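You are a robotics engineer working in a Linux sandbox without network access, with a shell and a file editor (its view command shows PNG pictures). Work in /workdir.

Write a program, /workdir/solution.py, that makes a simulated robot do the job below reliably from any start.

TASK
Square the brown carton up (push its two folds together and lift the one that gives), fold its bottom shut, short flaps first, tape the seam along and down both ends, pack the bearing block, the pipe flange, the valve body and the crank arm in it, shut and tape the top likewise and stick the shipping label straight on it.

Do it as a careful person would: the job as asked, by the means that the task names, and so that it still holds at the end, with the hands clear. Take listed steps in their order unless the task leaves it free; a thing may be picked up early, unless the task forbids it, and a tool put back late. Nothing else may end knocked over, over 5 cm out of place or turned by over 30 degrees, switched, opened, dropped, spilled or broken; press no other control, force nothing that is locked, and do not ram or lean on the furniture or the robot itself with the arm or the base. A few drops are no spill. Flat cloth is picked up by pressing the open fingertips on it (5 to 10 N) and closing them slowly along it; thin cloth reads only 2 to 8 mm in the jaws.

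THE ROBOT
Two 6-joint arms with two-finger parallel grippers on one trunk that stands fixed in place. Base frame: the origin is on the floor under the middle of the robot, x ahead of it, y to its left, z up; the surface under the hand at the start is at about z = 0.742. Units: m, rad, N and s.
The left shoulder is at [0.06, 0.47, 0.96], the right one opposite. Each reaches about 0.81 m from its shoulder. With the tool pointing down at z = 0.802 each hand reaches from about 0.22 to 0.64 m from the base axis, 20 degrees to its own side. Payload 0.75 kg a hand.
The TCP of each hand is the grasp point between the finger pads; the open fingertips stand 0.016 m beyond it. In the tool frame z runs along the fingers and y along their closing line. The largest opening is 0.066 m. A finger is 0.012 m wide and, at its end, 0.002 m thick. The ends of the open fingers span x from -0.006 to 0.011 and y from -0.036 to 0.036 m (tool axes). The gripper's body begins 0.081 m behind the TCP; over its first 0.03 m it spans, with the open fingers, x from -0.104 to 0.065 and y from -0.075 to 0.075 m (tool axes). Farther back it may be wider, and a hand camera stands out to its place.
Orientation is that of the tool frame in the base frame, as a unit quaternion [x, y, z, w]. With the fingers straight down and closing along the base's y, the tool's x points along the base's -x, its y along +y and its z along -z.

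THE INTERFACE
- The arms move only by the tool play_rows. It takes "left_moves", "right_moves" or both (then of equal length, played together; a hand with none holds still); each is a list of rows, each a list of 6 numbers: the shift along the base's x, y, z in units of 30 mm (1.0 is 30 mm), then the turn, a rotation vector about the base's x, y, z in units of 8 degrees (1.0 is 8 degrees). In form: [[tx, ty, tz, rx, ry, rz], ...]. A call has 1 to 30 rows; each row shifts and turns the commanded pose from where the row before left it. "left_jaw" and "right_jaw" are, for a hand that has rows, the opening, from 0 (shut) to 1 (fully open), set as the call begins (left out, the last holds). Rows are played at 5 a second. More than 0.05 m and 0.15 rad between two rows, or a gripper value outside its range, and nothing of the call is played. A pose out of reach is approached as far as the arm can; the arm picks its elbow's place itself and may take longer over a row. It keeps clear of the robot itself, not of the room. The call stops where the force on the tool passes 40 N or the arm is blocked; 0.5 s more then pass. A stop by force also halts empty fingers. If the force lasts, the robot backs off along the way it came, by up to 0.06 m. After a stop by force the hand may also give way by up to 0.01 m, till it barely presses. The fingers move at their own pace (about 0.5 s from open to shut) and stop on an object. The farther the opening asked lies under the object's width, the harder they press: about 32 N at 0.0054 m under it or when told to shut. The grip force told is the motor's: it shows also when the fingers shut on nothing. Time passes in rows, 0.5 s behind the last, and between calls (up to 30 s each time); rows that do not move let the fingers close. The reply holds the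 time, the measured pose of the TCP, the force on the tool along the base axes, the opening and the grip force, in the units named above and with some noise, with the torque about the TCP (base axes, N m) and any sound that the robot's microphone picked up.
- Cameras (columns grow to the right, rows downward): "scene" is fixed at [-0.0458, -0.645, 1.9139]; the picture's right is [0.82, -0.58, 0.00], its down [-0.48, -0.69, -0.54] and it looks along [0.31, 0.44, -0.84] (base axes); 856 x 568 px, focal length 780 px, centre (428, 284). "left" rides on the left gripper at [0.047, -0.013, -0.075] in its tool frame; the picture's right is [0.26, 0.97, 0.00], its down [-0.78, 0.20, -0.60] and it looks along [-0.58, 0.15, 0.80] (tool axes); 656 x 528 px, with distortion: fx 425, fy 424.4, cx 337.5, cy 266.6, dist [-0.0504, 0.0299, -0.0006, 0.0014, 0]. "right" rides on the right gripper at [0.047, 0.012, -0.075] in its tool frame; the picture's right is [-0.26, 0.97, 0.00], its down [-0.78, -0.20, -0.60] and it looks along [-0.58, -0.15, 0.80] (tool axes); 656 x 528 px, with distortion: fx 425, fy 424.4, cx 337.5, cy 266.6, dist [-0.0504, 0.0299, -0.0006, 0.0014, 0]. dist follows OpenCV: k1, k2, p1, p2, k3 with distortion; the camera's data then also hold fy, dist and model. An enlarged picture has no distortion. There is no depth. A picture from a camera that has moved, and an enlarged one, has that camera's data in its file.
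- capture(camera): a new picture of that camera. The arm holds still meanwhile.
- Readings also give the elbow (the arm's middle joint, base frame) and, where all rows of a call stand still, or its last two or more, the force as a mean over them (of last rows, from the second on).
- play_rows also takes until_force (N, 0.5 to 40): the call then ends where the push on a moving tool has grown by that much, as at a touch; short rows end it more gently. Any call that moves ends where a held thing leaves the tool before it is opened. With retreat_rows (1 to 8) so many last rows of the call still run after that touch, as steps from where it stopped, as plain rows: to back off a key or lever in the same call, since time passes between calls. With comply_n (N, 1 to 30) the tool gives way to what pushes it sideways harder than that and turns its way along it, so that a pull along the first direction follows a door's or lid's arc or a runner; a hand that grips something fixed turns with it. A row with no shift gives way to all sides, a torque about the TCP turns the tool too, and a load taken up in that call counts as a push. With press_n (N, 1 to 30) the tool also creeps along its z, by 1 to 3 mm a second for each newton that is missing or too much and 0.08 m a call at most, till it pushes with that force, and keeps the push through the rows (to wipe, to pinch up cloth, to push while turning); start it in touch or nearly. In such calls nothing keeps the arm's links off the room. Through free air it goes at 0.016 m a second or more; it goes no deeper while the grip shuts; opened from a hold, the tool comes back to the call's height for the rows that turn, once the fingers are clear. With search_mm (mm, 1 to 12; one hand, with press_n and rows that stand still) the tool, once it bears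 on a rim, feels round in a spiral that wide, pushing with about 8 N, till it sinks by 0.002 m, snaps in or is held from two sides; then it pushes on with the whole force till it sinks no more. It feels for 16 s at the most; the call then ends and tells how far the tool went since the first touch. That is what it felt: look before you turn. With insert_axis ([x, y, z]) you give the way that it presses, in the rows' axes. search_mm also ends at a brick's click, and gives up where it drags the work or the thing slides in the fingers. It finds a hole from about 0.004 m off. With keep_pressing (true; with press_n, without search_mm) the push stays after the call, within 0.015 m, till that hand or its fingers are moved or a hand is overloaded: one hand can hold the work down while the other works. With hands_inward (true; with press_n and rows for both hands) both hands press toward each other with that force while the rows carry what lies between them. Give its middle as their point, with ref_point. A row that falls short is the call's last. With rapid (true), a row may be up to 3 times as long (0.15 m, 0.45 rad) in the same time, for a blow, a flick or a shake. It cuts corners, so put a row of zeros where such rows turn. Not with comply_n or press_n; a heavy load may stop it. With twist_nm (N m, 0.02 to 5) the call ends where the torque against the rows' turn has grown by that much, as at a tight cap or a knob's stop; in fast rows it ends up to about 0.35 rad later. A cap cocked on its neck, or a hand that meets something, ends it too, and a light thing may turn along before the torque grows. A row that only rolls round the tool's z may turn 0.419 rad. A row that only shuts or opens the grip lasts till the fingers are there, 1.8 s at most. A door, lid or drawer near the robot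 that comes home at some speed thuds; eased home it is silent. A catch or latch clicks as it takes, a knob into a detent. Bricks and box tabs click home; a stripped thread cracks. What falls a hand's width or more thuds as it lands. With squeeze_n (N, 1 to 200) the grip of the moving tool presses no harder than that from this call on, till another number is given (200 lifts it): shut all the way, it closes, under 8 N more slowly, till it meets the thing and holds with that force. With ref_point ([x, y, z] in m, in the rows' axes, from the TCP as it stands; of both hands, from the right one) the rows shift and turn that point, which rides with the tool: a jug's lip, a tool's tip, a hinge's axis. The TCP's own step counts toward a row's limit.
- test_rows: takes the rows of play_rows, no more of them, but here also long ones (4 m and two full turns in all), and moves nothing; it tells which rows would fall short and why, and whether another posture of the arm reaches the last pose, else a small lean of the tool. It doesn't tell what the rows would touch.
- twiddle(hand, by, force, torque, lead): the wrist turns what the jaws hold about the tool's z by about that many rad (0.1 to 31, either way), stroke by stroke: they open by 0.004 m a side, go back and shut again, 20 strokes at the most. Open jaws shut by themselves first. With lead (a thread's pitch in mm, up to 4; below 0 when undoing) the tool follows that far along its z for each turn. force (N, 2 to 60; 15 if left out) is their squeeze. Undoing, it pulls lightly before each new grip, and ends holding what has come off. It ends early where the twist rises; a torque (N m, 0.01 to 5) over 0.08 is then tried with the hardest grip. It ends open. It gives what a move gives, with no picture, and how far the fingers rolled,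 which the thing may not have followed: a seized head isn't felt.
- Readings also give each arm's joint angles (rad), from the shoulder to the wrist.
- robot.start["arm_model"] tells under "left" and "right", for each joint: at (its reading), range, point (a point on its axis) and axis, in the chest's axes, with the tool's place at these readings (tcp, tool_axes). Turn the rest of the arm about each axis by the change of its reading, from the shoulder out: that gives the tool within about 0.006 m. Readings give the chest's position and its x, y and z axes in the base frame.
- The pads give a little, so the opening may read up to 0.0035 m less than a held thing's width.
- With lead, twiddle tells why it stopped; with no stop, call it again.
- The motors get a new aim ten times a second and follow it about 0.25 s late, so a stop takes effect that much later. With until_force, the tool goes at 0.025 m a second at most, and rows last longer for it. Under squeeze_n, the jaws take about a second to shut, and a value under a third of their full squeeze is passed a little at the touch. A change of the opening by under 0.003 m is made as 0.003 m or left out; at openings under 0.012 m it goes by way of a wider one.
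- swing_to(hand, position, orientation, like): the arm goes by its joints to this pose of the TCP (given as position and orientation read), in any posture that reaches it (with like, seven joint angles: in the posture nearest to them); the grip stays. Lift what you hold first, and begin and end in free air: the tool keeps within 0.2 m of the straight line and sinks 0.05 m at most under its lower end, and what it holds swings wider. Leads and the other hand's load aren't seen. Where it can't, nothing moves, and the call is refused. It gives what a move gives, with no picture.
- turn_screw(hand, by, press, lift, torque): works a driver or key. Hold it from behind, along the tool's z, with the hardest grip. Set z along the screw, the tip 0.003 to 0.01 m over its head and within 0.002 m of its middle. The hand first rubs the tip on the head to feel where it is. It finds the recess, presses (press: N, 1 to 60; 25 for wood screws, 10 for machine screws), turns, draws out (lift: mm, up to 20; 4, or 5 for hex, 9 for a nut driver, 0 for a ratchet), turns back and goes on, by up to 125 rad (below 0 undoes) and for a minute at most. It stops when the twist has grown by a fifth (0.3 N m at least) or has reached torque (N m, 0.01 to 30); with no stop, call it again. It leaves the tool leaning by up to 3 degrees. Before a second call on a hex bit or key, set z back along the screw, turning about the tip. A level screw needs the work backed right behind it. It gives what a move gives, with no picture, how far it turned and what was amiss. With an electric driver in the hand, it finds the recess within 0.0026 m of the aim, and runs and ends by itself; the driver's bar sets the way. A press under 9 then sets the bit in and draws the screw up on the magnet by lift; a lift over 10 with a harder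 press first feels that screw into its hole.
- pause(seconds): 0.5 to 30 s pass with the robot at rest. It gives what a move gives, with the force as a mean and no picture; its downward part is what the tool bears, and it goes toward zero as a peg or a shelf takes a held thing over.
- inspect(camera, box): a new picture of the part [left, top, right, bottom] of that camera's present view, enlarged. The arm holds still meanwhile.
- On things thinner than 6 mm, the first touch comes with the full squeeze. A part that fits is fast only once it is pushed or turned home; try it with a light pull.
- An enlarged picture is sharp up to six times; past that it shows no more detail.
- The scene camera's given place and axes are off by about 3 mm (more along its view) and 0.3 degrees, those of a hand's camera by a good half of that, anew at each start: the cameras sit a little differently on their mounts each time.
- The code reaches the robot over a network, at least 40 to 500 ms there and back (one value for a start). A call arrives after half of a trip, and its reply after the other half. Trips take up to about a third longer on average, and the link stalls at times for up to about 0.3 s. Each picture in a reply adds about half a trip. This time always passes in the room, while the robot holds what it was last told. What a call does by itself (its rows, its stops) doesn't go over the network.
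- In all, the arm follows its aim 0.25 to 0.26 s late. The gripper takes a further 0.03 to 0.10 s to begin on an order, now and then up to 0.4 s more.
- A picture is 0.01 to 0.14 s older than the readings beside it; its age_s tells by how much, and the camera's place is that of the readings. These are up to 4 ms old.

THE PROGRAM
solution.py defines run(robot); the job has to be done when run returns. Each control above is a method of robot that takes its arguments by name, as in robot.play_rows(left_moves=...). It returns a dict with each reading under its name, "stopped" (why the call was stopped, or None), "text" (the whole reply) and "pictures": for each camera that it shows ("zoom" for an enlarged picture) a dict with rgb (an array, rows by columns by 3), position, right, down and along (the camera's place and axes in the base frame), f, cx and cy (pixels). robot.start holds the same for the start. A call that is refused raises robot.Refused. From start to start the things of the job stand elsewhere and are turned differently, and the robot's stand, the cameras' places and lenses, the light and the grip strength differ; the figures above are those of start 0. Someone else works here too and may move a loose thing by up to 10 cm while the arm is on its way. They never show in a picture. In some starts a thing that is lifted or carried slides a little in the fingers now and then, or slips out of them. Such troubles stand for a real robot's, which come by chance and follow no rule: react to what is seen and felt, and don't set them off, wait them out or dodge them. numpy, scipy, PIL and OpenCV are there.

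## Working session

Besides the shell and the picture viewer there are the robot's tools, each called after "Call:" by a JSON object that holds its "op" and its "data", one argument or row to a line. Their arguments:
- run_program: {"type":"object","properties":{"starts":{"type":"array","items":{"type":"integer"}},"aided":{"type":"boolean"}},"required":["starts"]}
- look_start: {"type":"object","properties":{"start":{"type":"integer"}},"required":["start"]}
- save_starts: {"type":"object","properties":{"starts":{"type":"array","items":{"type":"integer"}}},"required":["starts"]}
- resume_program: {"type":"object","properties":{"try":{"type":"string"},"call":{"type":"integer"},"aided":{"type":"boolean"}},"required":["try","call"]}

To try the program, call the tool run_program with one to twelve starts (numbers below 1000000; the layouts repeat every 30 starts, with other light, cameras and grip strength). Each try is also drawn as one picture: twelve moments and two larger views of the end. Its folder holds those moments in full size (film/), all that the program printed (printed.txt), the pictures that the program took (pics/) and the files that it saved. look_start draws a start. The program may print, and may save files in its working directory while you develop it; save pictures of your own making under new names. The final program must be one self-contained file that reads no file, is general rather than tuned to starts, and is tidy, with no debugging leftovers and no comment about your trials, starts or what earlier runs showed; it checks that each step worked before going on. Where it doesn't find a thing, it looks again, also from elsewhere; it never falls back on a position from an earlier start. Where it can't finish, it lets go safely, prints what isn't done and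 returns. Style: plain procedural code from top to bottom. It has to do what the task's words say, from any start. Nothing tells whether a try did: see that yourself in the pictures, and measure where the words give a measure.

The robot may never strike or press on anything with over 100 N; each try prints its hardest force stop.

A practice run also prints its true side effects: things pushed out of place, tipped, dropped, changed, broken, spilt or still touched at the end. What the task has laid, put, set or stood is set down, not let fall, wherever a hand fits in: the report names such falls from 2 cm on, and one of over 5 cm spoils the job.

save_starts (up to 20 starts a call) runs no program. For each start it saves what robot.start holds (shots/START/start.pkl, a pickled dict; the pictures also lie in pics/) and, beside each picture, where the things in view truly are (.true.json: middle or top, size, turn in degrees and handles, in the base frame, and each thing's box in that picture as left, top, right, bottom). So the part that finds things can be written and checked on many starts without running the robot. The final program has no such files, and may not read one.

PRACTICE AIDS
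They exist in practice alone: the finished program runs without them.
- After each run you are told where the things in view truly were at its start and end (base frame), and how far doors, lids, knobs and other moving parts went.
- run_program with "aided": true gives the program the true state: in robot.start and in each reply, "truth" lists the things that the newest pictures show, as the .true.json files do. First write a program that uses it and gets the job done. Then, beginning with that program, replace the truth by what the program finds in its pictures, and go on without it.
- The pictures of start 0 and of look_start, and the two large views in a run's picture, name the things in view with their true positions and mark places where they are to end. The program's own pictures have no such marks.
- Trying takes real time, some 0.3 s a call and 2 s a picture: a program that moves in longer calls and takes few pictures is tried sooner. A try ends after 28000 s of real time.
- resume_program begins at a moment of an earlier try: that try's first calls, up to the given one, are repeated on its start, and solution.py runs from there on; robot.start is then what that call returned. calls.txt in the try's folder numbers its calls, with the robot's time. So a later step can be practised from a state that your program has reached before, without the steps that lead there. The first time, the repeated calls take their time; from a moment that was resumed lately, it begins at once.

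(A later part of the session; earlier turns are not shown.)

```bash
cd /workdir && cat src/things.py src/flaps.py
```

```text
from carton import *

# ---------------------------------------------------------------- the other things on the bench


def chain(points, z, shut=True):
    """Lines through points given in mm, at a height."""
    p = np.column_stack([points, np.full(len(points), z)]) / 1000
    return np.stack([p, np.roll(p, -1, 0)], 1)[:len(p) - (not shut)]


def arc(x, y, radius, first=0, last=360):
    angles = np.linspace(first, last, max(3, int(abs(last - first) * min(radius, 15) / 200)) + 1) * DEG
    return np.column_stack([x + radius * np.cos(angles), y + radius * np.sin(angles)])


def ring(x, y, radius, z):
    return chain(arc(x, y, radius), z, False)


def hole(x, y, radius, z):
    return chain(arc(x, y, radius, 360, 0), z, False)


def mirrored(quarter):
    half = np.vstack([quarter, quarter[::-1] * vec(-1, 1)])
    return np.vstack([half, -half])


def shape(hand, lines, blocks, colour="pale"):
    return {"hand": hand, "colour": colour, "lines": np.vstack(lines), "solids": np.array([block(b[::2], b[1::2]) for b in blocks]) / 1000}


# Each thing's frame lies on the bench under its middle. Its lines are those of its upper faces; its blocks enclose it.
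SHAPES = {
    "bearing block": shape("left", [chain([(20.5, 11.5), (37, 11.5), (37, 20.5), (-37, 20.5), (-37, 11.5), (-20.5, 11.5), *arc(0, -2, 18.5, 185, 355)], 27),
                                    hole(0, -2, 10, 27)], [(-42, 42, 11, 21, 0, 28), (-20, 20, -21, 11, 0, 27)]),
    "valve body": shape("left", [chain(mirrored(vec((24, 14), (20, 18))), 34), hole(0, 0, 9, 34)], [(-24, 24, -18, 18, 0, 34), (-36, 36, -12, 12, 5, 29)]),
    "pipe flange": shape("right", [chain(mirrored(vec((38, 8), (12, 22))), 8), hole(28, 0, 4.5, 8), hole(-28, 0, 4.5, 8), hole(0, 0, 10, 32)],
                         [(-38, 38, -12, 12, 0, 8), (-22, 22, -21, 21, 0, 8), (-13, 13, -13, 13, 8, 32)]),
    "crank arm": shape("right", [chain(arc(-30.5, 0, 14.5, 40, 320), 24, False), hole(-30.5, 0, 7, 24), hole(35, 0, 4, 16),
                                 chain([(-17, -8.5), (26, -5.5), *arc(35, 0, 10, -135, 135), (26, 5.5), (-17, 8.5)], 16, False)],
                       [(-44, -17, -14, 14, 0, 24), (-17, 45, -10, 10, 0, 17)]),
    "tape gun": shape("right", [ring(35.5, 9.2, 37, 54), chain([(-30, -7), (-153, -7), (-153, -29), (-30, -29)], 43, False)],
                      [(-154, -20, -29, -7, 0, 46), (-20, 90, -45, 63, 0, 58), (90, 154, -62, 0, 0, 54)], "red"),
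    "label": shape("left", [chain(mirrored(vec((57, 38))), 75)], [(-33, 86, -60, 60, 0, 75), (-57, -33, -38, 38, 72, 76)]),
}
PARTS = ("bearing block", "pipe flange", "valve body", "crank arm")


def thing_frame(x, y, yaw, z=TABLE_Z):
    return pose((x, y, z), rz(yaw))


def search_thing(view, name, z, xs, ys):
    """The place and turn at which a thing's lines best match the edges in a view, and how well."""
    lines, cell = SHAPES[name]["lines"], xs[1] - xs[0]
    counts = np.maximum(np.round(np.linalg.norm(lines[:, 1] - lines[:, 0], axis=1) / cell), 1).astype(int)
    points = np.vstack([a + (np.arange(n)[:, None] + 0.5) / n * (b - a) for (a, b), n in zip(lines, counts)])
    inward = np.repeat([unit(np.cross(EZ, b - a)) for a, b in lines], counts, 0)
    image, slopes = cv2.GaussianBlur(colour(view, SHAPES[name]["colour"]), (0, 0), 1.2), {}
    for level in np.unique(points[:, 2].round(4)):
        laid, seen = ground_map(view, image, z + level, xs, ys)
        slope = np.array(np.gradient(laid)) * cv2.erode(seen.astype(np.uint8), np.ones((3, 3), np.uint8))
        slopes[level] = (slope / np.hypot(np.hypot(*slope), 0.08)).astype(np.float32)
    half, best = int(np.abs(points[:, :2]).max() * 1.45 / cell) + 1, (-1.0, None)
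    for yaw in np.arange(-np.pi, np.pi, 2.2 / half * 1.45):
        cells, ways, total = np.round(points @ rz(yaw).T / cell).astype(int) + half, inward @ rz(yaw).T, 0.0
        for level, slope in slopes.items():
            own = points[:, 2].round(4) == level
            for k in (0, 1):
                kernel = np.zeros((2 * half + 1,) * 2, np.float32)
                np.add.at(kernel, (cells[own, 0], cells[own, 1]), ways[own, k] / len(points))
                total = total + cv2.filter2D(slope[k], -1, kernel, borderType=cv2.BORDER_CONSTANT)
        i, j = np.unravel_index(np.argmax(total), total.shape)
        if total[i, j] > best[0]:
            best = (total[i, j], vec(xs[i], ys[j], yaw))
    return best[1], best[0]


def fit_thing(S, views, name, place, z=TABLE_Z):
    """A thing's frame fitted from a first guess, and the share of its lines that agrees."""
    def model(x):
        return [(SHAPES[name]["colour"], at(thing_frame(*x, z), SHAPES[name]["lines"]))]

    x, _, counts = fit_outlines(S, model, place, (0.01, 0.01, 0.2), views, (9, 6, 4, 3), 4)
    show_fit(views, model(x))
    return thing_frame(*x, z), counts[:, 1].sum() / max(counts[:, 0].sum(), 25)


def overhead(hand, target, distance, swing=0.0):
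    """A pose from which the hand's camera looks down on the target, as steeply as the arm's reach allows."""
    bearing = bearing_of(target - shoulder(hand))
    poses = (viewing_pose(hand, target, distance, leaning(tilt * DEG, bearing, bearing + swing + np.pi / 2)) for tilt in range(-15, 40, 5))
    return best_of(poses, lambda T: ease(hand, [T])[0] / 0.4)[0]


def spot(S, view, name, middle, span, z=TABLE_Z):
    """The frame of a thing that this view shows within a span of the middle, or None."""
    xs, ys = (np.arange(c - span, c + span, 0.002) for c in middle[:2])
    place, score = search_thing(view, name, z, xs, ys)
    frame, share = fit_thing(S, [view], name, place, z) if score > 0.5 else (None, 0.0)
    note("spot", name, place, score, share)
    if score + share < 1.35:
        return None
    return frame @ pose(R=rz(np.pi)) if name == "label" and frame[0, 0] < 0 else frame


def remember(S, name, frame):
    S["things"][name], S["solids"][name] = frame, at(frame, SHAPES[name]["solids"])


def scan(S, names):
    """Look over the bench from one place after another till all these things are seen; returns those that weren't."""
    names = list(names)
    for x, y, swing in ((0.42, 0.37, 0), (0.30, 0.28, 25), (0.32, 0.50, 0), (0.52, 0.28, -25), (0.52, 0.52, 0), (0.42, 0.40, 70), (0.36, 0.16, 0)):
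        targets = {hand: vec(x, y * SIDE[hand], TABLE_Z) for hand in HANDS if any(SHAPES[name]["hand"] == hand for name in names)}
        if not targets:
            break
        travel(S, **{hand: overhead(hand, target, 0.42, SIDE[hand] * swing * DEG) for hand, target in targets.items()}, floor=1.0,
               jaws={hand: JAW for hand in targets})
        rest(S)
        views = {hand: look(S, hand) for hand in targets}
        for name in list(names):
            frame = spot(S, views[SHAPES[name]["hand"]], name, targets[SHAPES[name]["hand"]], 0.26)
            if frame is not None:
                remember(S, name, frame)
                names.remove(name)
    return names


def find_thing(S, name, distance):
    """Look at a thing from close by; where it isn't at its place, search the bench for it."""
    hand = SHAPES[name]["hand"]
    for _ in range(3):
        if name in S["things"]:
            middle = S["things"][name][:3, 3] + 0.02 * EZ
            travel(S, **{hand: overhead(hand, middle, distance)}, floor=0.97, jaws={hand: JAW})
            rest(S)
            frame = spot(S, look(S, hand), name, middle, 0.14)
            if frame is not None:
                remember(S, name, frame)
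                if np.linalg.norm(frame[:2, 3] - middle[:2]) < 0.04:
                    return frame
                continue
        if scan(S, [name]):
            break
    raise Trouble("the %s can't be found" % name)


def seen_below(S, name):
    """The frame of the thing under the hovering hand, or None where it has been moved away."""
    frame = S["things"][name]
    rest(S)
    seen, share = fit_thing(S, [look(S, SHAPES[name]["hand"])], name, vec(*frame[:2, 3], bearing_of(frame[:3, 0])))
    note("still there", name, share, gap(frame, seen))
    return seen if share > 0.25 and gap(frame, seen)[0] < 0.013 else None
from things import *

# ---------------------------------------------------------------- folding the upper flaps of the standing carton

LONG_FLAP = {"left": "back", "right": "front"}
CREASE_MOMENT = {"left": 0.20, "right": 0.20, "front": 0.29, "back": 0.29}
SPRING_BACK, OVERBENT = 57 * DEG, 143
HOLD_OPENING, HOLD_PLACE, HOLD_FORCE = 0.036, -0.064, 14.0


def crease(box, wall, angle=0.0):
    """Frame on an upper flap's crease: x along it, -y out to the flap's tip, z out of its inner face."""
    return front_frame(box) @ flap_frame(wall_frames(box["fold"]), wall, -1, angle)


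def flap_angle(box, wall):
    return box["flaps"].get((wall, -1), 0.0) / DEG


def with_flaps(box, degrees, *walls):
    return box | {"flaps": box["flaps"] | {(wall, -1): degrees * DEG for wall in walls}}


def solids_without(box, *walls):
    keep = [3 * k + n for k, wall in enumerate(WALLS) for n in range(3) if n != 1 or wall not in walls]
    return box_solids(box)[keep]


def room_for(T, others, opening=0.0):
    return clearance(at(T, hand_solids(opening)), others)


def over_carton(box, ahead, aside, twist):
    """Tool axes with the fingers down and the wrist leant to the carton's far end and to its left; untwisted, the jaws close across it."""
    return rz(box["place"][2] - np.pi / 2) @ rot((-aside, ahead, 0)) @ rz(twist) @ axes(-EZ, EY)


def bending_step(box, wall, R, face, degrees, out, along=0.0, off=0.0, opening=0.0, length=FLAP):
    """The pose at which the fingers just touch a flap's outer (-1) or inner (1) face, and the push that holds it at that angle.

    Open jaws straddle the flap and bear on it with their hind finger."""
    frame = crease(box, wall, degrees * DEG)
    hind = face * np.sign(R[:, 1] @ crease(box, wall)[:3, 2])
    T = tip_pose(at(frame, (along, -out, 0)) - hind * opening / 2 * R[:, 1], R)
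    ends = at(inv(frame) @ T, hand_solids(opening)[[int(hind < 0)] if opening else [0, 1]])
    points = (ends[:, ::2, None] + np.linspace(0, 1, 25)[:, None] * (ends[:, 1::2] - ends[:, ::2])[:, :, None]).reshape(-1, 3)
    touch = min(points[points[:, 1] > -length], key=lambda p: face * p[2])
    bent = np.clip(-face * (degrees - flap_angle(box, wall)) * DEG / SPRING_BACK, 0, 1)
    away = (BOARD / 2 - face * touch[2]) * frame[:3, 2] + off * crease(box, wall, max(degrees, 0) * DEG)[:3, 2]
    return shifted(T, face * away), face * frame[:3, 2] * CREASE_MOMENT[wall] * bent / touch[1]


def remembering(make):
    """The same function of an array, keeping its last result."""
    last = {}

    def made(x):
        if last.get("x") is not x:
            last.update(x=x, result=make(x))
        return last["result"]
    return made


def come_to_flaps(S, steps, jaws, up):
    """Both hands come down from above to their first steps."""
    above = {hand: eased(hand, shifted(steps[hand][0][0], up * EZ)) for hand in HANDS}
    travel(S, **above, floor=at(above["right"], TIP)[2], jaws=jaws)
    settle(S, *HANDS, within=0.005, tries=1)
    peek(S, "above")
    move(S, *(steps[hand][0][0] for hand in HANDS), step=0.02)
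    settle(S, *HANDS)
    peek(S, "start")


def short_flap_axes(box, x, hand, degrees):
    """x holds each hand's first and last lean and twist, then the hands' place along the flaps and up them."""
    first, last = x[:12].reshape(2, 2, 3)[HANDS.index(hand)]
    return over_carton(box, *(first + np.clip((degrees - 60) / 80, 0, 1) * (last - first)))


def short_flap_steps(box, x, marks, out=None):
    return {hand: [bending_step(box, hand, short_flap_axes(box, x, hand, degrees), -1, degrees, out or x[13], SIDE[hand] * x[12], off)
                   for degrees, off in marks] for hand in HANDS}


def end_stop(box, x, hand, off):
    """The fingers stand against an end wall, just under its crease."""
    return bending_step(box, hand, short_flap_axes(box, x, hand, 0), -1, 0, -0.012, SIDE[hand] * x[12], off, length=0.0)[0]


def plan_short_flaps(box):
    others, angles = solids_without(box, "left", "right"), (0, 50, 80, 110, OVERBENT)
    poses = remembering(lambda x: {hand: [T for T, _ in steps] for hand, steps in short_flap_steps(box, x, [(a, 0.0) for a in angles]).items()})
    stops = remembering(lambda x: {hand: [end_stop(box, x, hand, 0.012)] * (box["stance"] == "bottom up") for hand in HANDS})

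    def gripping(x):
        normals = np.abs([crease(box, hand, angles[k] * DEG)[:3, 2] @ poses(x)[hand][k][:3, :3] for hand in HANDS for k in (2, 4)])
        return [(x[13] - 0.03) / 0.004, (0.05 - x[13]) / 0.004, (0.6 - normals[:, 0].max()) / 0.1, (0.85 - normals[:, 1].max()) / 0.08,
                (0.6 - np.abs(np.diff(x[:12].reshape(2, 2, 3), axis=1)).max()) / 0.1]

    starts = [np.append(vec(*turns) * DEG, (along, 0.035)) for *turns, along in (
        (-25, 9, 288, 0, 13, 265, 3, 3, 274, -2, 14, 273, 0.034), (-28, 5, 92, -1, -7, 92, -8, -10, 91, 0, -8, 86, -0.011),
        (-25, 1, 248, 0, -3, 271, 8, -17, 67, -1, -9, 88, 0.022), (-23, 0, 274, 1, 3, 269, 4, -19, 289, 0, -6, 269, 0.037))]
    x, score = climb(starts, [0.06, 0.06, 0.12] * 4 + [0.006, 0.002], gripping,
                     lambda x: [ease(hand, stops(x)[hand] + poses(x)[hand])[0] / 0.5 for hand in HANDS],
                     lambda x: [room_for(T, others) / 0.008 for hand in HANDS for T in stops(x)[hand] + poses(x)[hand][2:]],
                     lambda x: [room_for(A, at(B, hand_solids(0.0))) / 0.015 for A, B in zip(poses(x)["left"][1:], poses(x)["right"][1:])])
    note("short plan", score, x[:12] / DEG, x[12:])
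    return x


def angles_up_to(first, last):
    return np.linspace(first, last, max(2, int((last - first) / 11)) + 1)[1:]


def crease_short_flap(S, box, x, hand, first):
    """One hand bends its flap over and lets it spring back, while the other keeps the light carton from sliding."""
    other, creased = other_hand(hand), with_flaps(box, max(100 - SPRING_BACK / DEG, flap_angle(box, hand)), hand)
    go(S, other, end_stop(box, x, other, 0.014), step=0.015)
    settle(S, other)
    for state, marks, most in ((box, [(first, 0.003)] + [(degrees, 0.0) for degrees in angles_up_to(first, 100)], 2.5),
                               (creased, [(80, 0.0), (60, 0.0), (40, 0.005)], 0.0)):
        steps = [(eased(hand, T, 0.59), push) for T, push in short_flap_steps(state, x, marks, 0.055)[hand]]
        bear_along(S, {hand: steps, other: [(end_stop(box, x, other, 0.001), -0.8 * push * (1, 1, 0)) for _, push in steps]}, most=most)
    peek(S, "creased")
    ready = {hand: steps[0][0] for hand, steps in short_flap_steps(box, x, [(first, 0.018)]).items()}
    move(S, **{hand: ready[hand], other: [end_stop(box, x, other, 0.014), ready[other]]}, step=0.015)
    settle(S, *HANDS)
    return creased


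def fold_short_flaps(S, box):
    """The hands fold a short flap each, against one another, and bend it far in, since it springs back."""
    x, first = plan_short_flaps(box), min(0.0, *(flap_angle(box, hand) for hand in HANDS))
    come_to_flaps(S, short_flap_steps(box, x, [(first, 0.018)]), {hand: 0.0 for hand in HANDS}, 0.085)
    for hand in HANDS[::-1]:
        if box["stance"] == "bottom up" and flap_angle(box, hand) < 25:
            box = crease_short_flap(S, box, x, hand, first)
    bear_along(S, short_flap_steps(box, x, [(first, 0.003)] + [(degrees, 0.0) for degrees in (*angles_up_to(first, OVERBENT), *[OVERBENT] * 3)]))
    peek(S, "bent")
    behind = max(np.linalg.norm(lag(S, hand)[:3]) for hand in HANDS)
    note("bent", [(S["push"][hand], lag(S, hand)[:3] * 1000) for hand in HANDS])
    rest(S, 10)
    steps = short_flap_steps(with_flaps(box, 85, *HANDS), x, [(125, 0.0), (108, 0.0), (90, 0.002), (75, 0.01)])
    bear_along(S, steps, most=0.0)
    move(S, *(eased(hand, shifted(S["aim"][hand], 0.10 * EZ), 0.59) for hand in HANDS), step=0.02)
    peek(S, "free")
    if behind > 0.016:
        raise Trouble("the fingers didn't get down into the carton")


def left_flap_step(box, x, degrees, out=FLAP - HOLD_OPENING / 2, off=0.0):
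    """The left jaws straddle their flap, so that they end with a finger on each long flap."""
    return bending_step(box, "back", over_carton(box, x[0], 0, x[1]), -1, degrees, out - min(degrees, 0) / 5000, -HOLD_PLACE, off, HOLD_OPENING)


def low_on_left_flap(box):
    """The lowest place on the left flap at which the jaws still straddle it."""
    return max(0.025, FLAP - (HOLD_OPENING - 0.008) / np.sin(max(flap_angle(box, "back"), 1) * DEG))


def right_flap_step(box, x, degrees, off=0.0):
    return bending_step(box, "front", over_carton(box, *x[2:5]), -1, degrees, x[5] - min(degrees, 0) / 3000, HOLD_PLACE + x[6], off * (1.3 - min(degrees, 0) / 30))


def plan_long_flaps(box):
    low = low_on_left_flap(box)
    poses = remembering(lambda x: {"left": [left_flap_step(box, x, *mark)[0] for mark in ((flap_angle(box, "back"), low, 0.01), (max(10, flap_angle(box, "back")), low), (60,), (90,))],
                                   "right": [right_flap_step(box, x, *mark)[0] for mark in ((flap_angle(box, "front"), 0.01), (60,), (90,), (90,))]})
    starts = [np.append(vec(-45, left, 10, -40, right) * DEG, (0.04, 0.004)) for left in (0, 180) for right in range(0, 360, 45)]
    x, score = climb(starts, (0, 0, 0.08, 0.08, 0.15, 0.002, 0.003),
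                     lambda x: [(x[5] - 0.034) / 0.006, (0.014 - abs(x[6])) / 0.007, (0.95 - np.hypot(*x[2:4])) / 0.1],
                     lambda x: (vec(0.40, 0.695) - abs(poses(x)["right"][-1][2, :2])) / (0.1, 0.04),
                     lambda x: [ease(hand, poses(x)[hand])[0] / 0.5 for hand in HANDS],
                     lambda x: [room_for(A, at(B, hand_solids(0.0)), HOLD_OPENING) / 0.012 for A, B in zip(poses(x)["left"][1:], poses(x)["right"][1:])])
    note("long plan", score, x[:5] / DEG, x[5:])
    return x


def fold_long_flaps(S, box):
    """The right hand folds its flap against the left one, low on the other flap; then it holds the carton down, and the left hand folds and holds both."""
    x, left, right, low = plan_long_flaps(box), flap_angle(box, "back"), flap_angle(box, "front"), low_on_left_flap(box)
    steps = {"left": [left_flap_step(box, x, left, low, off) for off in (0.011, 0.001)], "right": [right_flap_step(box, x, right, off) for off in (0.011, 0.001)]}
    stops = [left_flap_step(box, x, degrees, low) for degrees in np.arange(left, max(left, 0) + 15)]
    for degrees in (*angles_up_to(right, 90), 90):
        steps["right"].append(right_flap_step(box, x, degrees))
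        steps["left"].append(next((stop for stop in stops if np.hypot(*stop[1][:2]) >= 0.8 * np.hypot(*steps["right"][-1][1][:2])), stops[-1]))
    come_to_flaps(S, steps, {"left": HOLD_OPENING, "right": 0.0}, 0.085)
    bear_along(S, {hand: steps[hand][1:] for hand in HANDS}, most=4.0)
    S["push"] = {"left": np.zeros(3), "right": -HOLD_FORCE * EZ}
    move(S, [left_flap_step(box, x, left, *mark)[0] for mark in ((low, 0.004), (FLAP - HOLD_OPENING / 2, 0.004))], S["aim"]["right"], step=0.008)
    peek(S, "right down")
    bear_along(S, {"left": [left_flap_step(box, x, degrees) for degrees in (*angles_up_to(left, 90), 90)]}, most=4.0)
    S["push"] = {"left": -HOLD_FORCE * EZ, "right": np.zeros(3)}
    move(S, [S["aim"]["left"]] * 3, S["aim"]["right"])
    go(S, "right", shifted(S["aim"]["right"], 0.06 * EZ - 0.04 * S["aim"]["right"][:3, 2]), step=0.015)
    note("held", lag(S, "left") * 1000)
    peek(S, "held")


def hold_long_flaps(S, box):
    """The left hand comes down on the shut flaps."""
    T = left_flap_step(box, plan_long_flaps(box), 90)[0]
    travel(S, left=shifted(T, 0.05 * EZ), floor=at(T, TIP)[2] + 0.05, jaws={"left": HOLD_OPENING})
    go(S, "left", shifted(T, 0.012 * EZ))
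    settle(S, "left")
    S["push"]["left"] = -HOLD_FORCE * EZ
    go(S, "left", T, step=0.003)


def swinging_steps(box, x, last, shares):
    steps = {}
    for hand, turn in zip(HANDS, x.reshape(2, 3)):
        first = flap_angle(box, LONG_FLAP[hand])
        steps[hand] = [bending_step(box, LONG_FLAP[hand], over_carton(box, *turn), -np.sign(last), first + share * (last - first), 0.054, off=off) for share, off in shares]
    return steps


def swing_long_flaps(S, box, last):
    """Bend both long flaps to an angle, outward or inward, and let them spring back."""
    poses = remembering(lambda x: {hand: [T for T, _ in steps] for hand, steps in swinging_steps(box, x, last, [(0, 0.01), (1, 0.0)]).items()})
    lean = 10 if last < 0 else 30
    starts = [vec(0, lean, left, 0, -lean, right) * DEG for left in (90, -90) for right in (90, -90)]
    x, score = climb(starts, [0.06, 0.06, 0.12] * 2, lambda x: [ease(hand, poses(x)[hand])[0] / 0.5 for hand in HANDS],
                     lambda x: [room_for(poses(x)[hand][0], solids_without(box, "front", "back")) / 0.01 for hand in HANDS],
                     lambda x: [room_for(A, at(B, hand_solids(0.0))) / 0.02 for A, B in zip(poses(x)["left"], poses(x)["right"])])
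    note("swing plan", score, x / DEG)
    steps = swinging_steps(box, x, last, [(0, 0.01)] + [(share, 0.0) for share in np.linspace(0, 1, 7)] + [(1, 0.0)])
    come_to_flaps(S, steps, {hand: 0.0 for hand in HANDS}, 0.065)
    bear_along(S, {hand: steps[hand][1:] for hand in HANDS}, most=3.0)
    peek(S, "swung")
    S["push"] = {hand: np.zeros(3) for hand in HANDS}
    move(S, *([steps[hand][5][0], steps[hand][3][0], shifted(steps[hand][1][0], 0.06 * EZ)] for hand in HANDS), step=0.015)
    peek(S, "free")
```

```bash
cd /workdir && cat src/parts.py src/gun.py
```

```text
from flaps import *

# ---------------------------------------------------------------- packing

FLOOR_Z = MAT_Z + 2 * BOARD
# For each part: where the fingertips take it, its width there, the degrees between its pairs of faces (0 where it is round), and its quarter of the floor.
HOLDS = {"bearing block": (vec(0, -0.001, 0.011), 0.039, 90, vec(-1, -1)), "pipe flange": (vec(0, 0, 0.014), 0.029, 0, vec(1, 1)),
         "valve body": (vec(0, 0, 0.015), 0.036, 180, vec(-1, 1)), "crank arm": (vec(-0.0305, 0, 0.008), 0.029, 0, vec(1, -1))}


def floor_frame(box):
    """Frame on the carton's floor: x along it, away from the robot, and z up."""
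    return pose((*box["place"][:2], FLOOR_Z), rz(box["place"][2] - np.pi / 2))


def packing_poses(name, box, x):
    """The tool in the part's frame and the part in the carton, for a twist and pitch of the grip and a place, turn and tilt."""
    twist, pitch, u, v, turn, *tilt = x
    grip = tip_pose(HOLDS[name][0], rz(twist) @ ry(pitch) @ axes(-EZ, EY))
    placed = pose((u, v, 0), rot((*tilt, 0)) @ rz(turn))
    return grip, floor_frame(box) @ shifted(placed, -EZ * at(placed, SHAPES[name]["solids"])[..., 2].min())


def plan_packing(S, name, box):
    hand, (_, size, facets, quarter), solids = SHAPES[name]["hand"], HOLDS[name], SHAPES[name]["solids"]
    lying_at, carton = S["things"][name], box_solids(box)
    inside = np.concatenate([carton[np.ptp(carton[..., 2], axis=1) > 0.02]] + [S["solids"][other] for other in S["packed"]])
    beside = np.concatenate([obstacles(S, name), carton, ROBOT_BODY])

    def in_quarter(x):
        corners = at(inv(floor_frame(box)) @ packing_poses(name, box, x)[1], solids).reshape(-1, 3)[:, :2] * quarter
        return np.concatenate([(corners.min(0) + 0.003) / 0.006, (vec(LENGTH, WIDTH) / 2 - corners.max(0)) / 0.008,
                               [(26 * DEG - abs(x[1])) / 0.1, (16 * DEG - np.hypot(*x[5:])) / 0.07]])

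    def within_reach(x):
        grip, placed = packing_poses(name, box, x)
        return [ease(hand, [lying_at @ grip])[0] / 0.5, ease(hand, [placed @ grip, shifted(placed @ grip, 0.11 * EZ)])[0] / 0.45]

    def room(x):
        grip, placed = packing_poses(name, box, x)
        return [room_for(placed @ grip, inside, size + 0.008) / 0.007, clearance(at(placed, solids), inside) / 0.007,
                room_for(lying_at @ grip, beside, size + 0.015) / 0.006, room_for(grip, solids, size + 0.008) / 0.005 + 0.5]

    starts = [vec(twist, pitch, *(quarter * (0.046, 0.031)), turn, 0.15 * quarter[1], 0) for turn in (0, np.pi)
              for twist in np.arange(0, 360, facets or 30) * DEG for pitch in (0, -0.25, 0.25)]
    x, score = climb(starts, (0.15 * (facets == 0), 0.08, 0.004, 0.003, 0.08, 0.05, 0.05), in_quarter, within_reach, room)
    note("pack plan", name, score, x[:2] / DEG, x[2:4], x[4:] / DEG, in_quarter(x), within_reach(x), room(x))
    return packing_poses(name, box, x)


def take_part(S, name, grip):
    """Close the jaws on a part and lift it."""
    hand, size, T = SHAPES[name]["hand"], HOLDS[name][1], S["things"][name] @ grip
    travel(S, **{hand: shifted(T, -0.07 * T[:3, 2])}, floor=0.84, jaws={hand: size + 0.015})
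    go(S, hand, shifted(T, -0.035 * T[:3, 2]), step=0.015)
    settle(S, hand)
    frame = seen_below(S, name)
    if frame is None:
        raise Trouble("the %s has been moved" % name)
    T = frame @ grip
    go(S, hand, T, step=0.012)
    settle(S, hand, tries=2)
    set_jaw(S, hand, 0.0, 5)
    S["taken"][hand] = (T, size)
    if holds(S, hand, size):
        S["load"][hand] = (TIP, 1.5)
        go(S, hand, shifted(T, 0.05 * EZ), step=0.012)
    note("lifted", lag(S, hand) * 1000, width(S, hand))
    if not holds(S, hand, size):
        release(S, hand, size + 0.015)
        raise Trouble("the %s isn't in the jaws" % name)


def put_part(S, name, T):
    """Lower the held part into the carton till it stands, and let go."""
    hand, size = SHAPES[name]["hand"], HOLDS[name][1]
    above = eased(hand, shifted(T, 0.205 * EZ))
    travel(S, **{hand: above}, floor=0.97)
    settle(S, hand, within=0.004, tries=1)
    for height, step in ((0.11, 0.025), (0.045, 0.02), (0.010, 0.012)):
        go(S, hand, shifted(T, height * EZ), step=step)
        settle(S, hand, tries=2)
    feel(S, hand, -EZ, 0.02, step=0.003, behind=0.003)
    note("set down", (tool(S, hand)[:3, 3] - T[:3, 3]) * 1000, lag(S, hand) * 1000, width(S, hand))
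    release(S, hand, size + 0.008)
    go(S, hand, shifted(T, 0.03 * EZ), step=0.01)
    go(S, hand, [shifted(T, 0.11 * EZ), above])


def move_part(S, name):
    hand = SHAPES[name]["hand"]
    travel(S, **{other_hand(hand): parked(other_hand(hand))}, floor=0.98)
    find_thing(S, name, 0.24)
    grip, placed = plan_packing(S, name, S["box"])
    take_part(S, name, grip)
    put_part(S, name, placed @ grip)


def seen_in_carton(S, name):
    """The frame of a part on the carton's floor, looked for from over the opening, or None."""
    hand, floor = SHAPES[name]["hand"], floor_frame(S["box"])
    target, bearing = at(floor, (*HOLDS[name][3] * (0.03, 0.02), 0.02)), bearing_of(floor[:3, 3] - shoulder(hand))
    poses = [viewing_pose(hand, target, 0.33, leaning(tilt * DEG, bearing + towards * DEG, bearing + (90 + swing) * DEG))
             for tilt in (0, 10, 20, 30) for towards in range(0, 360, 45) for swing in (0, -30, 30, -60, 60)]
    for place in (vec(0, 0), HOLDS[name][3] * (0.04, 0.02), HOLDS[name][3] * (-0.04, -0.02)):
        T = best_of(poses, lambda T: 1.3 - np.linalg.norm(at(inv(floor) @ T, HAND_CAMERA)[:2] - place) / 0.08, lambda T: ease(hand, [T])[0] / 0.3)[0]
        travel(S, **{hand: T, other_hand(hand): parked(other_hand(hand))}, floor=0.96, jaws={hand: JAW})
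        rest(S)
        note("over", at(inv(floor) @ T, HAND_CAMERA))
        frame = spot(S, look(S, hand), name, floor[:3, 3], 0.12, FLOOR_Z)
        if frame is not None:
            return frame
    return None


def pack(S, name):
    for _ in range(4):
        attempt(S, move_part, name)
        find_carton(S, S["box"], loose=UPPER_FLAPS)
        frame = seen_in_carton(S, name)
        if frame is not None:
            note("packed", name, at(inv(floor_frame(S["box"])), frame[:3, 3]) * 1000)
            remember(S, name, frame)
            S["packed"].append(name)
            return
    raise Trouble("the %s isn't in the carton" % name)
from parts import *

# ---------------------------------------------------------------- the tape gun

# The gun's frame lies in the middle of its outline: x from the handle to the roller, z out of the hub.
ROLLER, GUN_NOSE, GUN_PINCH, GUN_MIDDLE = vec(0.1415, -0.050, 0.0), vec(0.150, -0.045, -0.029), vec(-0.046, -0.018, -0.018), vec(0.025, -0.005, -0.003)
GUN_WEIGHT, ROLLER_RADIUS, HANDLE_WIDTH, DROOP = 3.0, 0.012, 0.023, 39 * DEG
# What the hand's camera sees of the held gun: the end of the handle and the rim of the roll.
GUN_LINES = {"handle": np.vstack([chain([(x, -28.3) for x in range(-65, -29, 6)] + [*arc(-28.8, -23.5, 4.8, -90, -45)], 11.9, False),
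                                  chain([*arc(-28.8, -23.5, 4.8, -30, 0), *((-24, y) for y in range(-22, -13, 2)), *arc(-28.8, -12.5, 4.8, 0, 90),
                                         *((x, -7.7) for x in range(-35, -67, -6))], 14.9, False)]),
             "roll": np.vstack([chain([(-4.3, 44.5)] * 7, np.linspace(0, -22.9, 7), False),
                                chain([arc(35.6, 8.6, 53.7, a, a)[0] for a in range(138, 172, 3)], -22.9, False)])}
GRIP_SPREAD = vec(0.003, 0.001, 0.0018, 0.015, 0.075, 0.025)


def gun_grip(droop):
    """The tool in the gun's frame, once the gun has swung down about the fingertips by this much."""
    return tip_pose(GUN_PINCH, ry(-droop) @ axes(-EZ, -EY))


def droop_of(grip):
    return np.arctan2(grip[0, 2], -grip[2, 2])


def lying_gun(S):
    return shifted(S["things"]["tape gun"], -GUN_NOSE[2] * EZ)


def within_wrist(G, about, more=0.0):
    """The lying gun, turned about one of its points as far as the wrist's roll needs, and more."""
    roll = arm_solutions("right", G @ gun_grip(0))[0][5]
    return G @ turned(np.eye(4), EZ * np.sign(roll) * (max(0.0, abs(roll) - 161 * DEG) + more), about)


def raised_gun(G, pitch):
    """The gun with its handle raised and its nose on the bench, drawn back to where the arm reaches it well."""
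    gun = turned(np.eye(4), EY * pitch, GUN_NOSE)
    return G @ shifted(gun, EX * (GUN_PINCH - at(gun, GUN_PINCH) - max(0.0, G[0, 3] - 0.47) * pitch ** 2 / 1.2))


def slopes(image, blur):
    """The direction in which an image rises, at full length where it rises clearly."""
    slope = np.dstack(np.gradient(cv2.GaussianBlur(image, (0, 0), blur))[::-1]) * blur
    return (slope / np.hypot(np.linalg.norm(slope, axis=2), 0.14)[..., None]).astype(np.float32)


def fit_grip(S, guess):
    """The tool in the gun's frame as the hand's camera shows it, or None where the gun isn't in the jaws."""
    if not 0.016 < width(S, "right") < 0.032:
        return None
    view, random = look(S, "right"), np.random.default_rng(0)
    images, camera = {"handle": view["red"] + view["blue"], "roll": -view["blue"]}, inv(tool(S, "right")) @ view["T"]

    def agreement(X, rising):
        turns = Rotation.from_rotvec(X[:, 3:]).as_matrix() @ guess[:3, :3]
        scores = []
        for name, lines in GUN_LINES.items():
            uv = project(view, (lines.reshape(-1, 3) - at(guess, TIP) - X[:, None, :3]) @ turns + TIP, camera)
            middle, along = (uv[:, ::2] + uv[:, 1::2]) / 2, uv[:, 1::2] - uv[:, ::2]
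            across = np.sum(sample(rising[name], middle) * along[..., ::-1] * (1, -1), 2) / np.linalg.norm(along, axis=2)
            scores.append(np.where(middle.min(2) > 5, across, 0.45))
        return np.hstack(scores)

    X = random.normal(size=(3000, 6)) * GRIP_SPREAD * 1.5
    for blur in (9, 5, 2.2):
        rising = {name: slopes(image, blur) for name, image in images.items()}
        for _ in range(4):
            best = X[np.argsort(0.3 * np.sum((X / GRIP_SPREAD) ** 2, 1) - agreement(X, rising).sum(1))[:60]]
            a, b, c = best[random.integers(60, size=(3, 900))]
            X = np.vstack([best, a + 0.6 * (b - c)])
    grip, score = turned(shifted(guess, X[0, :3]), X[0, 3:], at(guess, TIP) + X[0, :3]), agreement(X[:1], rising).mean()
    note("grip", X[0, :3] * 1000, X[0, 3:] / DEG, droop_of(grip) / DEG, score)
    show_fit([view], [(name, at(tool(S, "right") @ inv(grip), lines)) for name, lines in GUN_LINES.items()])
    return grip if score > 0.35 else guess


def carry_gun(S, grip):
    S["grip"], S["point"]["right"], S["load"]["right"] = grip, at(inv(grip), ROLLER), (at(inv(grip), GUN_MIDDLE), GUN_WEIGHT)


def let_go_of_gun(S):
    S["grip"], S["point"]["right"], S["load"]["right"], S["push"]["right"] = None, TIP, (TIP, 0.0), np.zeros(3)
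    set_jaw(S, "right", 0.05, squeeze_n=200)
    go(S, "right", eased("right", shifted(S["aim"]["right"], 0.10 * EZ)), step=0.02)


def take_gun(S):
    """Pinch the handle lightly and raise it, so that the gun swings in the jaws; then grip hard and lift it by standing it on its nose."""
    for _ in range(4):
        before = S["things"]["tape gun"]
        S["gun's place"] = find_thing(S, "tape gun", 0.34) @ inv(before) @ S["gun's place"]
        G = lying_gun(S)
        T = within_wrist(G, GUN_PINCH) @ gun_grip(0)
        travel(S, right=shifted(T, 0.07 * EZ), jaws={"right": 0.055}, floor=0.85)
        go(S, "right", shifted(T, 0.035 * EZ), step=0.015)
        settle(S, "right")
        if seen_below(S, "tape gun") is not None:
            go(S, "right", T, step=0.012)
            settle(S, "right", tries=2)
            set_jaw(S, "right", 0.0, 7, squeeze_n=20)
        if holds(S, "right", HANDLE_WIDTH):
            poses = [raised_gun(within_wrist(G, GUN_PINCH, s * 12 * DEG), s * 62 * DEG) @ gun_grip(min(s * 62 * DEG, DROOP))
                     for s in np.linspace(0, 1, 10)[1:]]
            note("raise", ease("right", poses)[0])
            S["grip"], S["load"]["right"] = gun_grip(DROOP), (TIP, 0.7 * GUN_WEIGHT)
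            go(S, "right", poses[:5], step=0.012)
            set_jaw(S, "right", 0.0, 2, squeeze_n=200)
            go(S, "right", poses[5:], step=0.015)
            peek(S, "stood")
            carry_gun(S, S["grip"])
            go(S, "right", shifted(poses[-1], 0.05 * EZ), step=0.015)
            if holds(S, "right", HANDLE_WIDTH):
                return
        touched = width(S, "right") < 0.045
        let_go_of_gun(S)
        if touched:
            find_thing(S, "tape gun", 0.34)
    raise Trouble("the tape gun doesn't stay in the hand")


def lay_gun_down(S):
    """The nose comes down first; then the handle, which swings back in the jaws."""
    G, S["push"]["right"] = within_wrist(lying_gun(S), GUN_PINCH), np.zeros(3)
    travel(S, right=eased("right", shifted(raised_gun(G, 62 * DEG) @ S["grip"], 0.09 * EZ)), floor=1.05)
    grip = check_grip(S)
    poses = [raised_gun(G, s * 55 * DEG) @ turned(grip, EY * droop_of(grip) * max(0.0, 1 - s / 0.7), at(grip, TIP)) for s in np.linspace(1, 0, 8)]
    note("lay", ease("right", poses)[0])
    go(S, "right", shifted(poses[0], 0.03 * EZ), step=0.02)
    settle(S, "right", within=0.004)
    peek(S, "nose")
    go(S, "right", poses[0], step=0.01)
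    S["load"]["right"] = (TIP, 0.5 * GUN_WEIGHT)
    go(S, "right", poses[1:-1], step=0.012)
    S["load"]["right"] = (TIP, 0.0)
    go(S, "right", [poses[-1]] * 3, step=0.008)
    note("laid", lag(S, "right") * 1000)
    peek(S, "laid")
    let_go_of_gun(S)


def straighten_gun(S):
    """Where the gun has come to lie askew, slide it back to its place by its handle."""
    for _ in range(2):
        frame, goal = find_thing(S, "tape gun", 0.34), S["gun's place"]
        note("gun off", gap(frame, goal)[0], gap(frame, goal)[1] / DEG)
        if np.all(np.less(gap(frame, goal), (0.03, 21 * DEG))):
            return
        grips = [tip_pose(GUN_PINCH - GUN_NOSE[2] * EZ, ry(-lean * DEG) @ axes(-EZ, EY)) for lean in (0, 15, 30)]
        grip = best_of(grips, lambda grip: ease("right", [frame @ grip, goal @ grip])[0] / 0.5)[0]
        travel(S, right=shifted(frame @ grip, 0.07 * EZ), jaws={"right": 0.055}, floor=0.85)
        go(S, "right", shifted(frame @ grip, 0.035 * EZ), step=0.015)
        settle(S, "right")
        go(S, "right", frame @ grip, step=0.012)
        set_jaw(S, "right", 0.0, 5)
        go(S, "right", [goal @ grip] * 3, step=0.008, turn=0.06)
        let_go_of_gun(S)


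# ---------------------------------------------------------------- taping

END, OFF_FACE, ROLL_STEP = LENGTH / 2 + BOARD, 0.012, 0.009
# For each face: the way and strength of the push, the roller's first and last place in the seam's frame, the gun's lean
# at these, how often the roll rasps on the way, which it does once for each two centimetres of tape, and how far the gun gives.
FAR_WALL = {"into": EX, "press": 3.1, "first": vec(-END - ROLLER_RADIUS, 0, -0.0465), "last": vec(-END - ROLLER_RADIUS, 0, -0.008),
            "leans": (0, -3), "rasps": 3, "give": 0.016}
TOP = {"into": -EZ, "press": 4.3, "first": vec(0.006 - END, 0, ROLLER_RADIUS), "last": vec(END - 0.009, 0, ROLLER_RADIUS),
       "leans": (-3, -9), "rasps": 12, "give": 0.005}
NEAR_WALL = {"into": -EX, "press": 2.95, "first": vec(END + ROLLER_RADIUS, 0, -0.011), "last": vec(END + ROLLER_RADIUS, 0, -0.060),
             "leans": (-77, -69), "rasps": 3, "give": 0.005}


def seam_frame(box):
    """Frame on the middle of the shut carton's top, with x along the seam towards the robot."""
    return pose((*box["place"][:2], middle_frame(box)[2, 3] + HALF_LONG + BOARD / 2), rz(box["place"][2] + np.pi / 2))


def heard(S, sound):
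    return any(sound in line for line in S["reply"]["text"].split("\n") if line.startswith("heard"))


def roller_at(S, tape):
    """Where the roller is by the joints: along the seam, beside it and over the top."""
    return at(inv(tape["frame"]), at(tool(S, "right"), S["point"]["right"]))


def taping_pose(S, tape, place, lean):
    """The tool with the roller at a place in the seam's frame and the handle trailing by the lean."""
    R = np.column_stack([-EZ, -EX, EY]) @ rz(-lean * DEG)
    return tape["frame"] @ pose(place + tape["aside"] * EY - R @ ROLLER, R) @ S["grip"]


def check_grip(S):
    rest(S)
    grip = fit_grip(S, S["grip"])
    if grip is None:
        let_go_of_gun(S)
        raise Trouble("the tape gun has slipped out of the hand")
    carry_gun(S, grip)
    return grip


def roll_to(S, tape, places, lean, push=np.zeros(3), step=0.007):
    """Take the roller through places with a push, both in the seam's frame."""
    S["push"]["right"] = tape["frame"][:3, :3] @ push
    go(S, "right", [taping_pose(S, tape, place, a) for place, a in zip(np.atleast_2d(places), np.resize(lean, 9))], step=step, turn=9 * step)
    note("r %d %d %d L%d P %.1f %.1f lag %.0f %.0f %.0f" % (*(np.atleast_2d(places)[-1] + tape["aside"] * EY) * 1000, np.ravel(lean)[-1], *push[::2], *(np.atleast_2d(places)[-1] + tape["aside"] * EY - roller_at(S, tape)) * 1000), true_side(S), *[l[7:22] for l in S["reply"]["text"].split("\n") if l.startswith("heard")])


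def spot_on(face, way, off=0.0):
    """The roller's place and the gun's lean some way along a face."""
    share = way / np.linalg.norm(face["last"] - face["first"])
    return face["first"] + share * (face["last"] - face["first"]) - off * face["into"], face["leans"][0] + share * (face["leans"][1] - face["leans"][0])


def bear_on(S, tape, face, drag=0.0):
    """Bring the roller to its place on the face. The aim follows what the gun gives, so that the push stays as asked.

    Returns how far the roller trails."""
    (place, lean), ahead = spot_on(face, tape["way"], -tape["depth"]), unit(face["last"] - face["first"])
    roll_to(S, tape, place + tape["trim"] * EY, lean, tape["press"] * face["into"] + drag * ahead)
    behind = place + tape["aside"] * EY - roller_at(S, tape)
    tape["depth"] = np.clip(tape["depth"] - 0.9 * behind @ face["into"], -0.008, face["give"] + 0.016)
    tape["trim"] = np.clip(tape["trim"] + 0.5 * behind[1], -0.012, 0.012)
    return behind @ ahead


def set_roller(S, tape, face, press):
    """From free air, bring the roller to bear on a face, harder and harder till the roll rasps. Returns the sounds that this made."""
    sounds = set()
    check_grip(S)
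    roll_to(S, tape, *spot_on(face, tape["way"], OFF_FACE))
    settle(S, "right")
    roll_to(S, tape, *spot_on(face, tape["way"]), 0.4 * press * face["into"])
    tape.update(trim=0.0, depth=face["give"], press=press)
    for more in (0.0, 0.0, 0.25, 0.25 * (tape["rasps"] == 0), 0.25 * (tape["rasps"] == 0)):
        sounds |= {sound for sound in ("rip", "snap") if heard(S, sound)}
        if "rip" in sounds:
            break
        tape["press"] += more
        bear_on(S, tape, face)
    return sounds | {sound for sound in ("rip", "snap") if heard(S, sound)}


def roll_on(S, tape, face, until):
    """Roll while the tape comes off, and return whether it did all the way. At the foot of a wall it may snap on the other seam's tape."""
    drag = 0.6 * (face is not TOP)
    while tape["way"] < until and tape["rasps"] < face["rasps"]:
        tape["way"] = min(tape["way"] + ROLL_STEP, until)
        behind = bear_on(S, tape, face, drag)
        drag = np.clip(drag + 90 * behind, -1.0, 4.0)
        if heard(S, "snap") and face is FAR_WALL and tape["rasps"] == 1 and tape["way"] < 0.02:
            tape["laid"] = tape["way"] - behind - 0.005
            continue
        if heard(S, "snap") and heard(S, "rip") and face is NEAR_WALL and tape["way"] > 0.04:
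            return True
        if heard(S, "snap") or tape["way"] - behind - tape["laid"] > 0.033 and not heard(S, "rip"):
            return False
        if heard(S, "rip"):
            tape["laid"], tape["rasps"] = tape["way"] - behind, tape["rasps"] + 1
    return tape["rasps"] == face["rasps"] or until - tape["laid"] < (0.024 if face is TOP else 0.012)


def tape_face(S, tape, face, share=1.0):
    """Roll the tape on over a face, or on from where it stopped. Where the roll falls silent, go back and try again, also to one side.

    On a wall two rasps may run into one, so a single missing one is tried for only once."""
    bearing = tape["face"] is face
    if not bearing:
        tape.update(face=face, way=0.0, laid=0.0, rasps=0)
    for aside, more in ((0, 0), (0, 0.2), (-0.011, 0.2), (0.011, 0.2), (-0.022, 0.4), (0.022, 0.4)):
        if more or not bearing:
            tape["aside"] = aside
            sounds = set_roller(S, tape, face, face["press"] + more)
            if tape["rasps"] == 0 and "rip" in sounds:
                tape["rasps"] = 1
            elif sounds:
                tape["rasps"] = max(tape["rasps"] - 1, 1)
        if tape["rasps"] > 0 and roll_on(S, tape, face, share * np.linalg.norm(face["last"] - face["first"])):
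            return
        if more and face is not TOP and tape["rasps"] == face["rasps"] - 1:
            return
        back = tape["laid"] + 0.003
        roll_to(S, tape, *zip(spot_on(face, tape["way"], OFF_FACE), spot_on(face, back, OFF_FACE)))
        tape["way"] = back
    raise Trouble("the tape doesn't come off the roll")


def round_edge(S, tape, after):
    """In free air from the end of one face to the start of the next."""
    (start, lean), (goal, next_lean) = spot_on(tape["face"], tape["way"], OFF_FACE), spot_on(after, 0.0, OFF_FACE)
    roll_to(S, tape, *spot_on(tape["face"], tape["way"], 0.002))
    roll_to(S, tape, [start, start + 0.85 * after["into"] * ((goal - start) @ after["into"]), goal], [lean, next_lean, next_lean], step=0.012)


def hold_beside_seam(S, frame):
    """The left hand gets out of the gun's way and holds the carton down by its left flap."""
    poses = [frame @ tip_pose(vec(-0.02, -0.056, 0), axes(vec(-np.sin(tilt) * np.sin(skew), np.sin(tilt) * np.cos(skew), -np.cos(tilt)), sense * EX))
             for tilt in (35 * DEG, 45 * DEG) for skew in (0, 20 * DEG) for sense in (1, -1)]
    T = best_of(poses, lambda T: ease("left", [T])[0] / 0.7)[0]
    lift_off(S, "left")
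    go(S, "left", [shifted(S["aim"]["left"], frame[:3, :3] @ away) for away in ((0.02, 0, 0.016), (0.03, -0.11, 0.016))], step=0.015)
    travel(S, left=shifted(T, frame[:3, :3] @ (0, -0.04, 0.03)), floor=frame[2, 3] + 0.03, jaws={"left": JAW})
    peek(S, "left off")
    go(S, "left", shifted(T, 0.012 * EZ))
    settle(S, "left")
    S["push"]["left"] = -14 * EZ
    go(S, "left", T, step=0.003)
    peek(S, "left on")


def cut_tape(S, tape):
    """Tipping the gun on the near wall brings its blade to the tape."""
    place = spot_on(NEAR_WALL, np.clip(tape["way"], 0.037, 0.045))[0]
    check_grip(S)
    for lean in (-62, -52, -46, -41, -36, -31):
        roll_to(S, tape, place - tape["depth"] * EX, lean, -2.3 * EX - 1.0 * EZ)
        if heard(S, "snap") and not heard(S, "rip"):
            break
    roll_to(S, tape, place + 0.035 * EX, lean)


def lay_tape(S, box):
    """Up the far wall, along the seam and down the near wall."""
    tape = {"frame": seam_frame(box), "face": None, "aside": 0.0}
    start = FAR_WALL["first"] - 0.022 * EX
    travel(S, right=taping_pose(S, tape, vec(start[0], 0.08, 0.035), 0), floor=tape["frame"][2, 3] + 0.2)
    check_grip(S)
    roll_to(S, tape, [start * vec(1, 0, 0), start], 0, step=0.015)
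    tape_face(S, tape, FAR_WALL)
    peek(S, "far")
    round_edge(S, tape, TOP)
    tape_face(S, tape, TOP, 0.55)
    peek(S, "middle")
    hold_beside_seam(S, tape["frame"])
    tape_face(S, tape, TOP)
    round_edge(S, tape, NEAR_WALL)
    peek(S, "edge")
    tape_face(S, tape, NEAR_WALL)
    peek(S, "near")
    cut_tape(S, tape)
    roll_to(S, tape, vec(0.15, 0.03, 0.05), -30, step=0.015)
    withdraw(S, "left")
    peek(S, "off")
```

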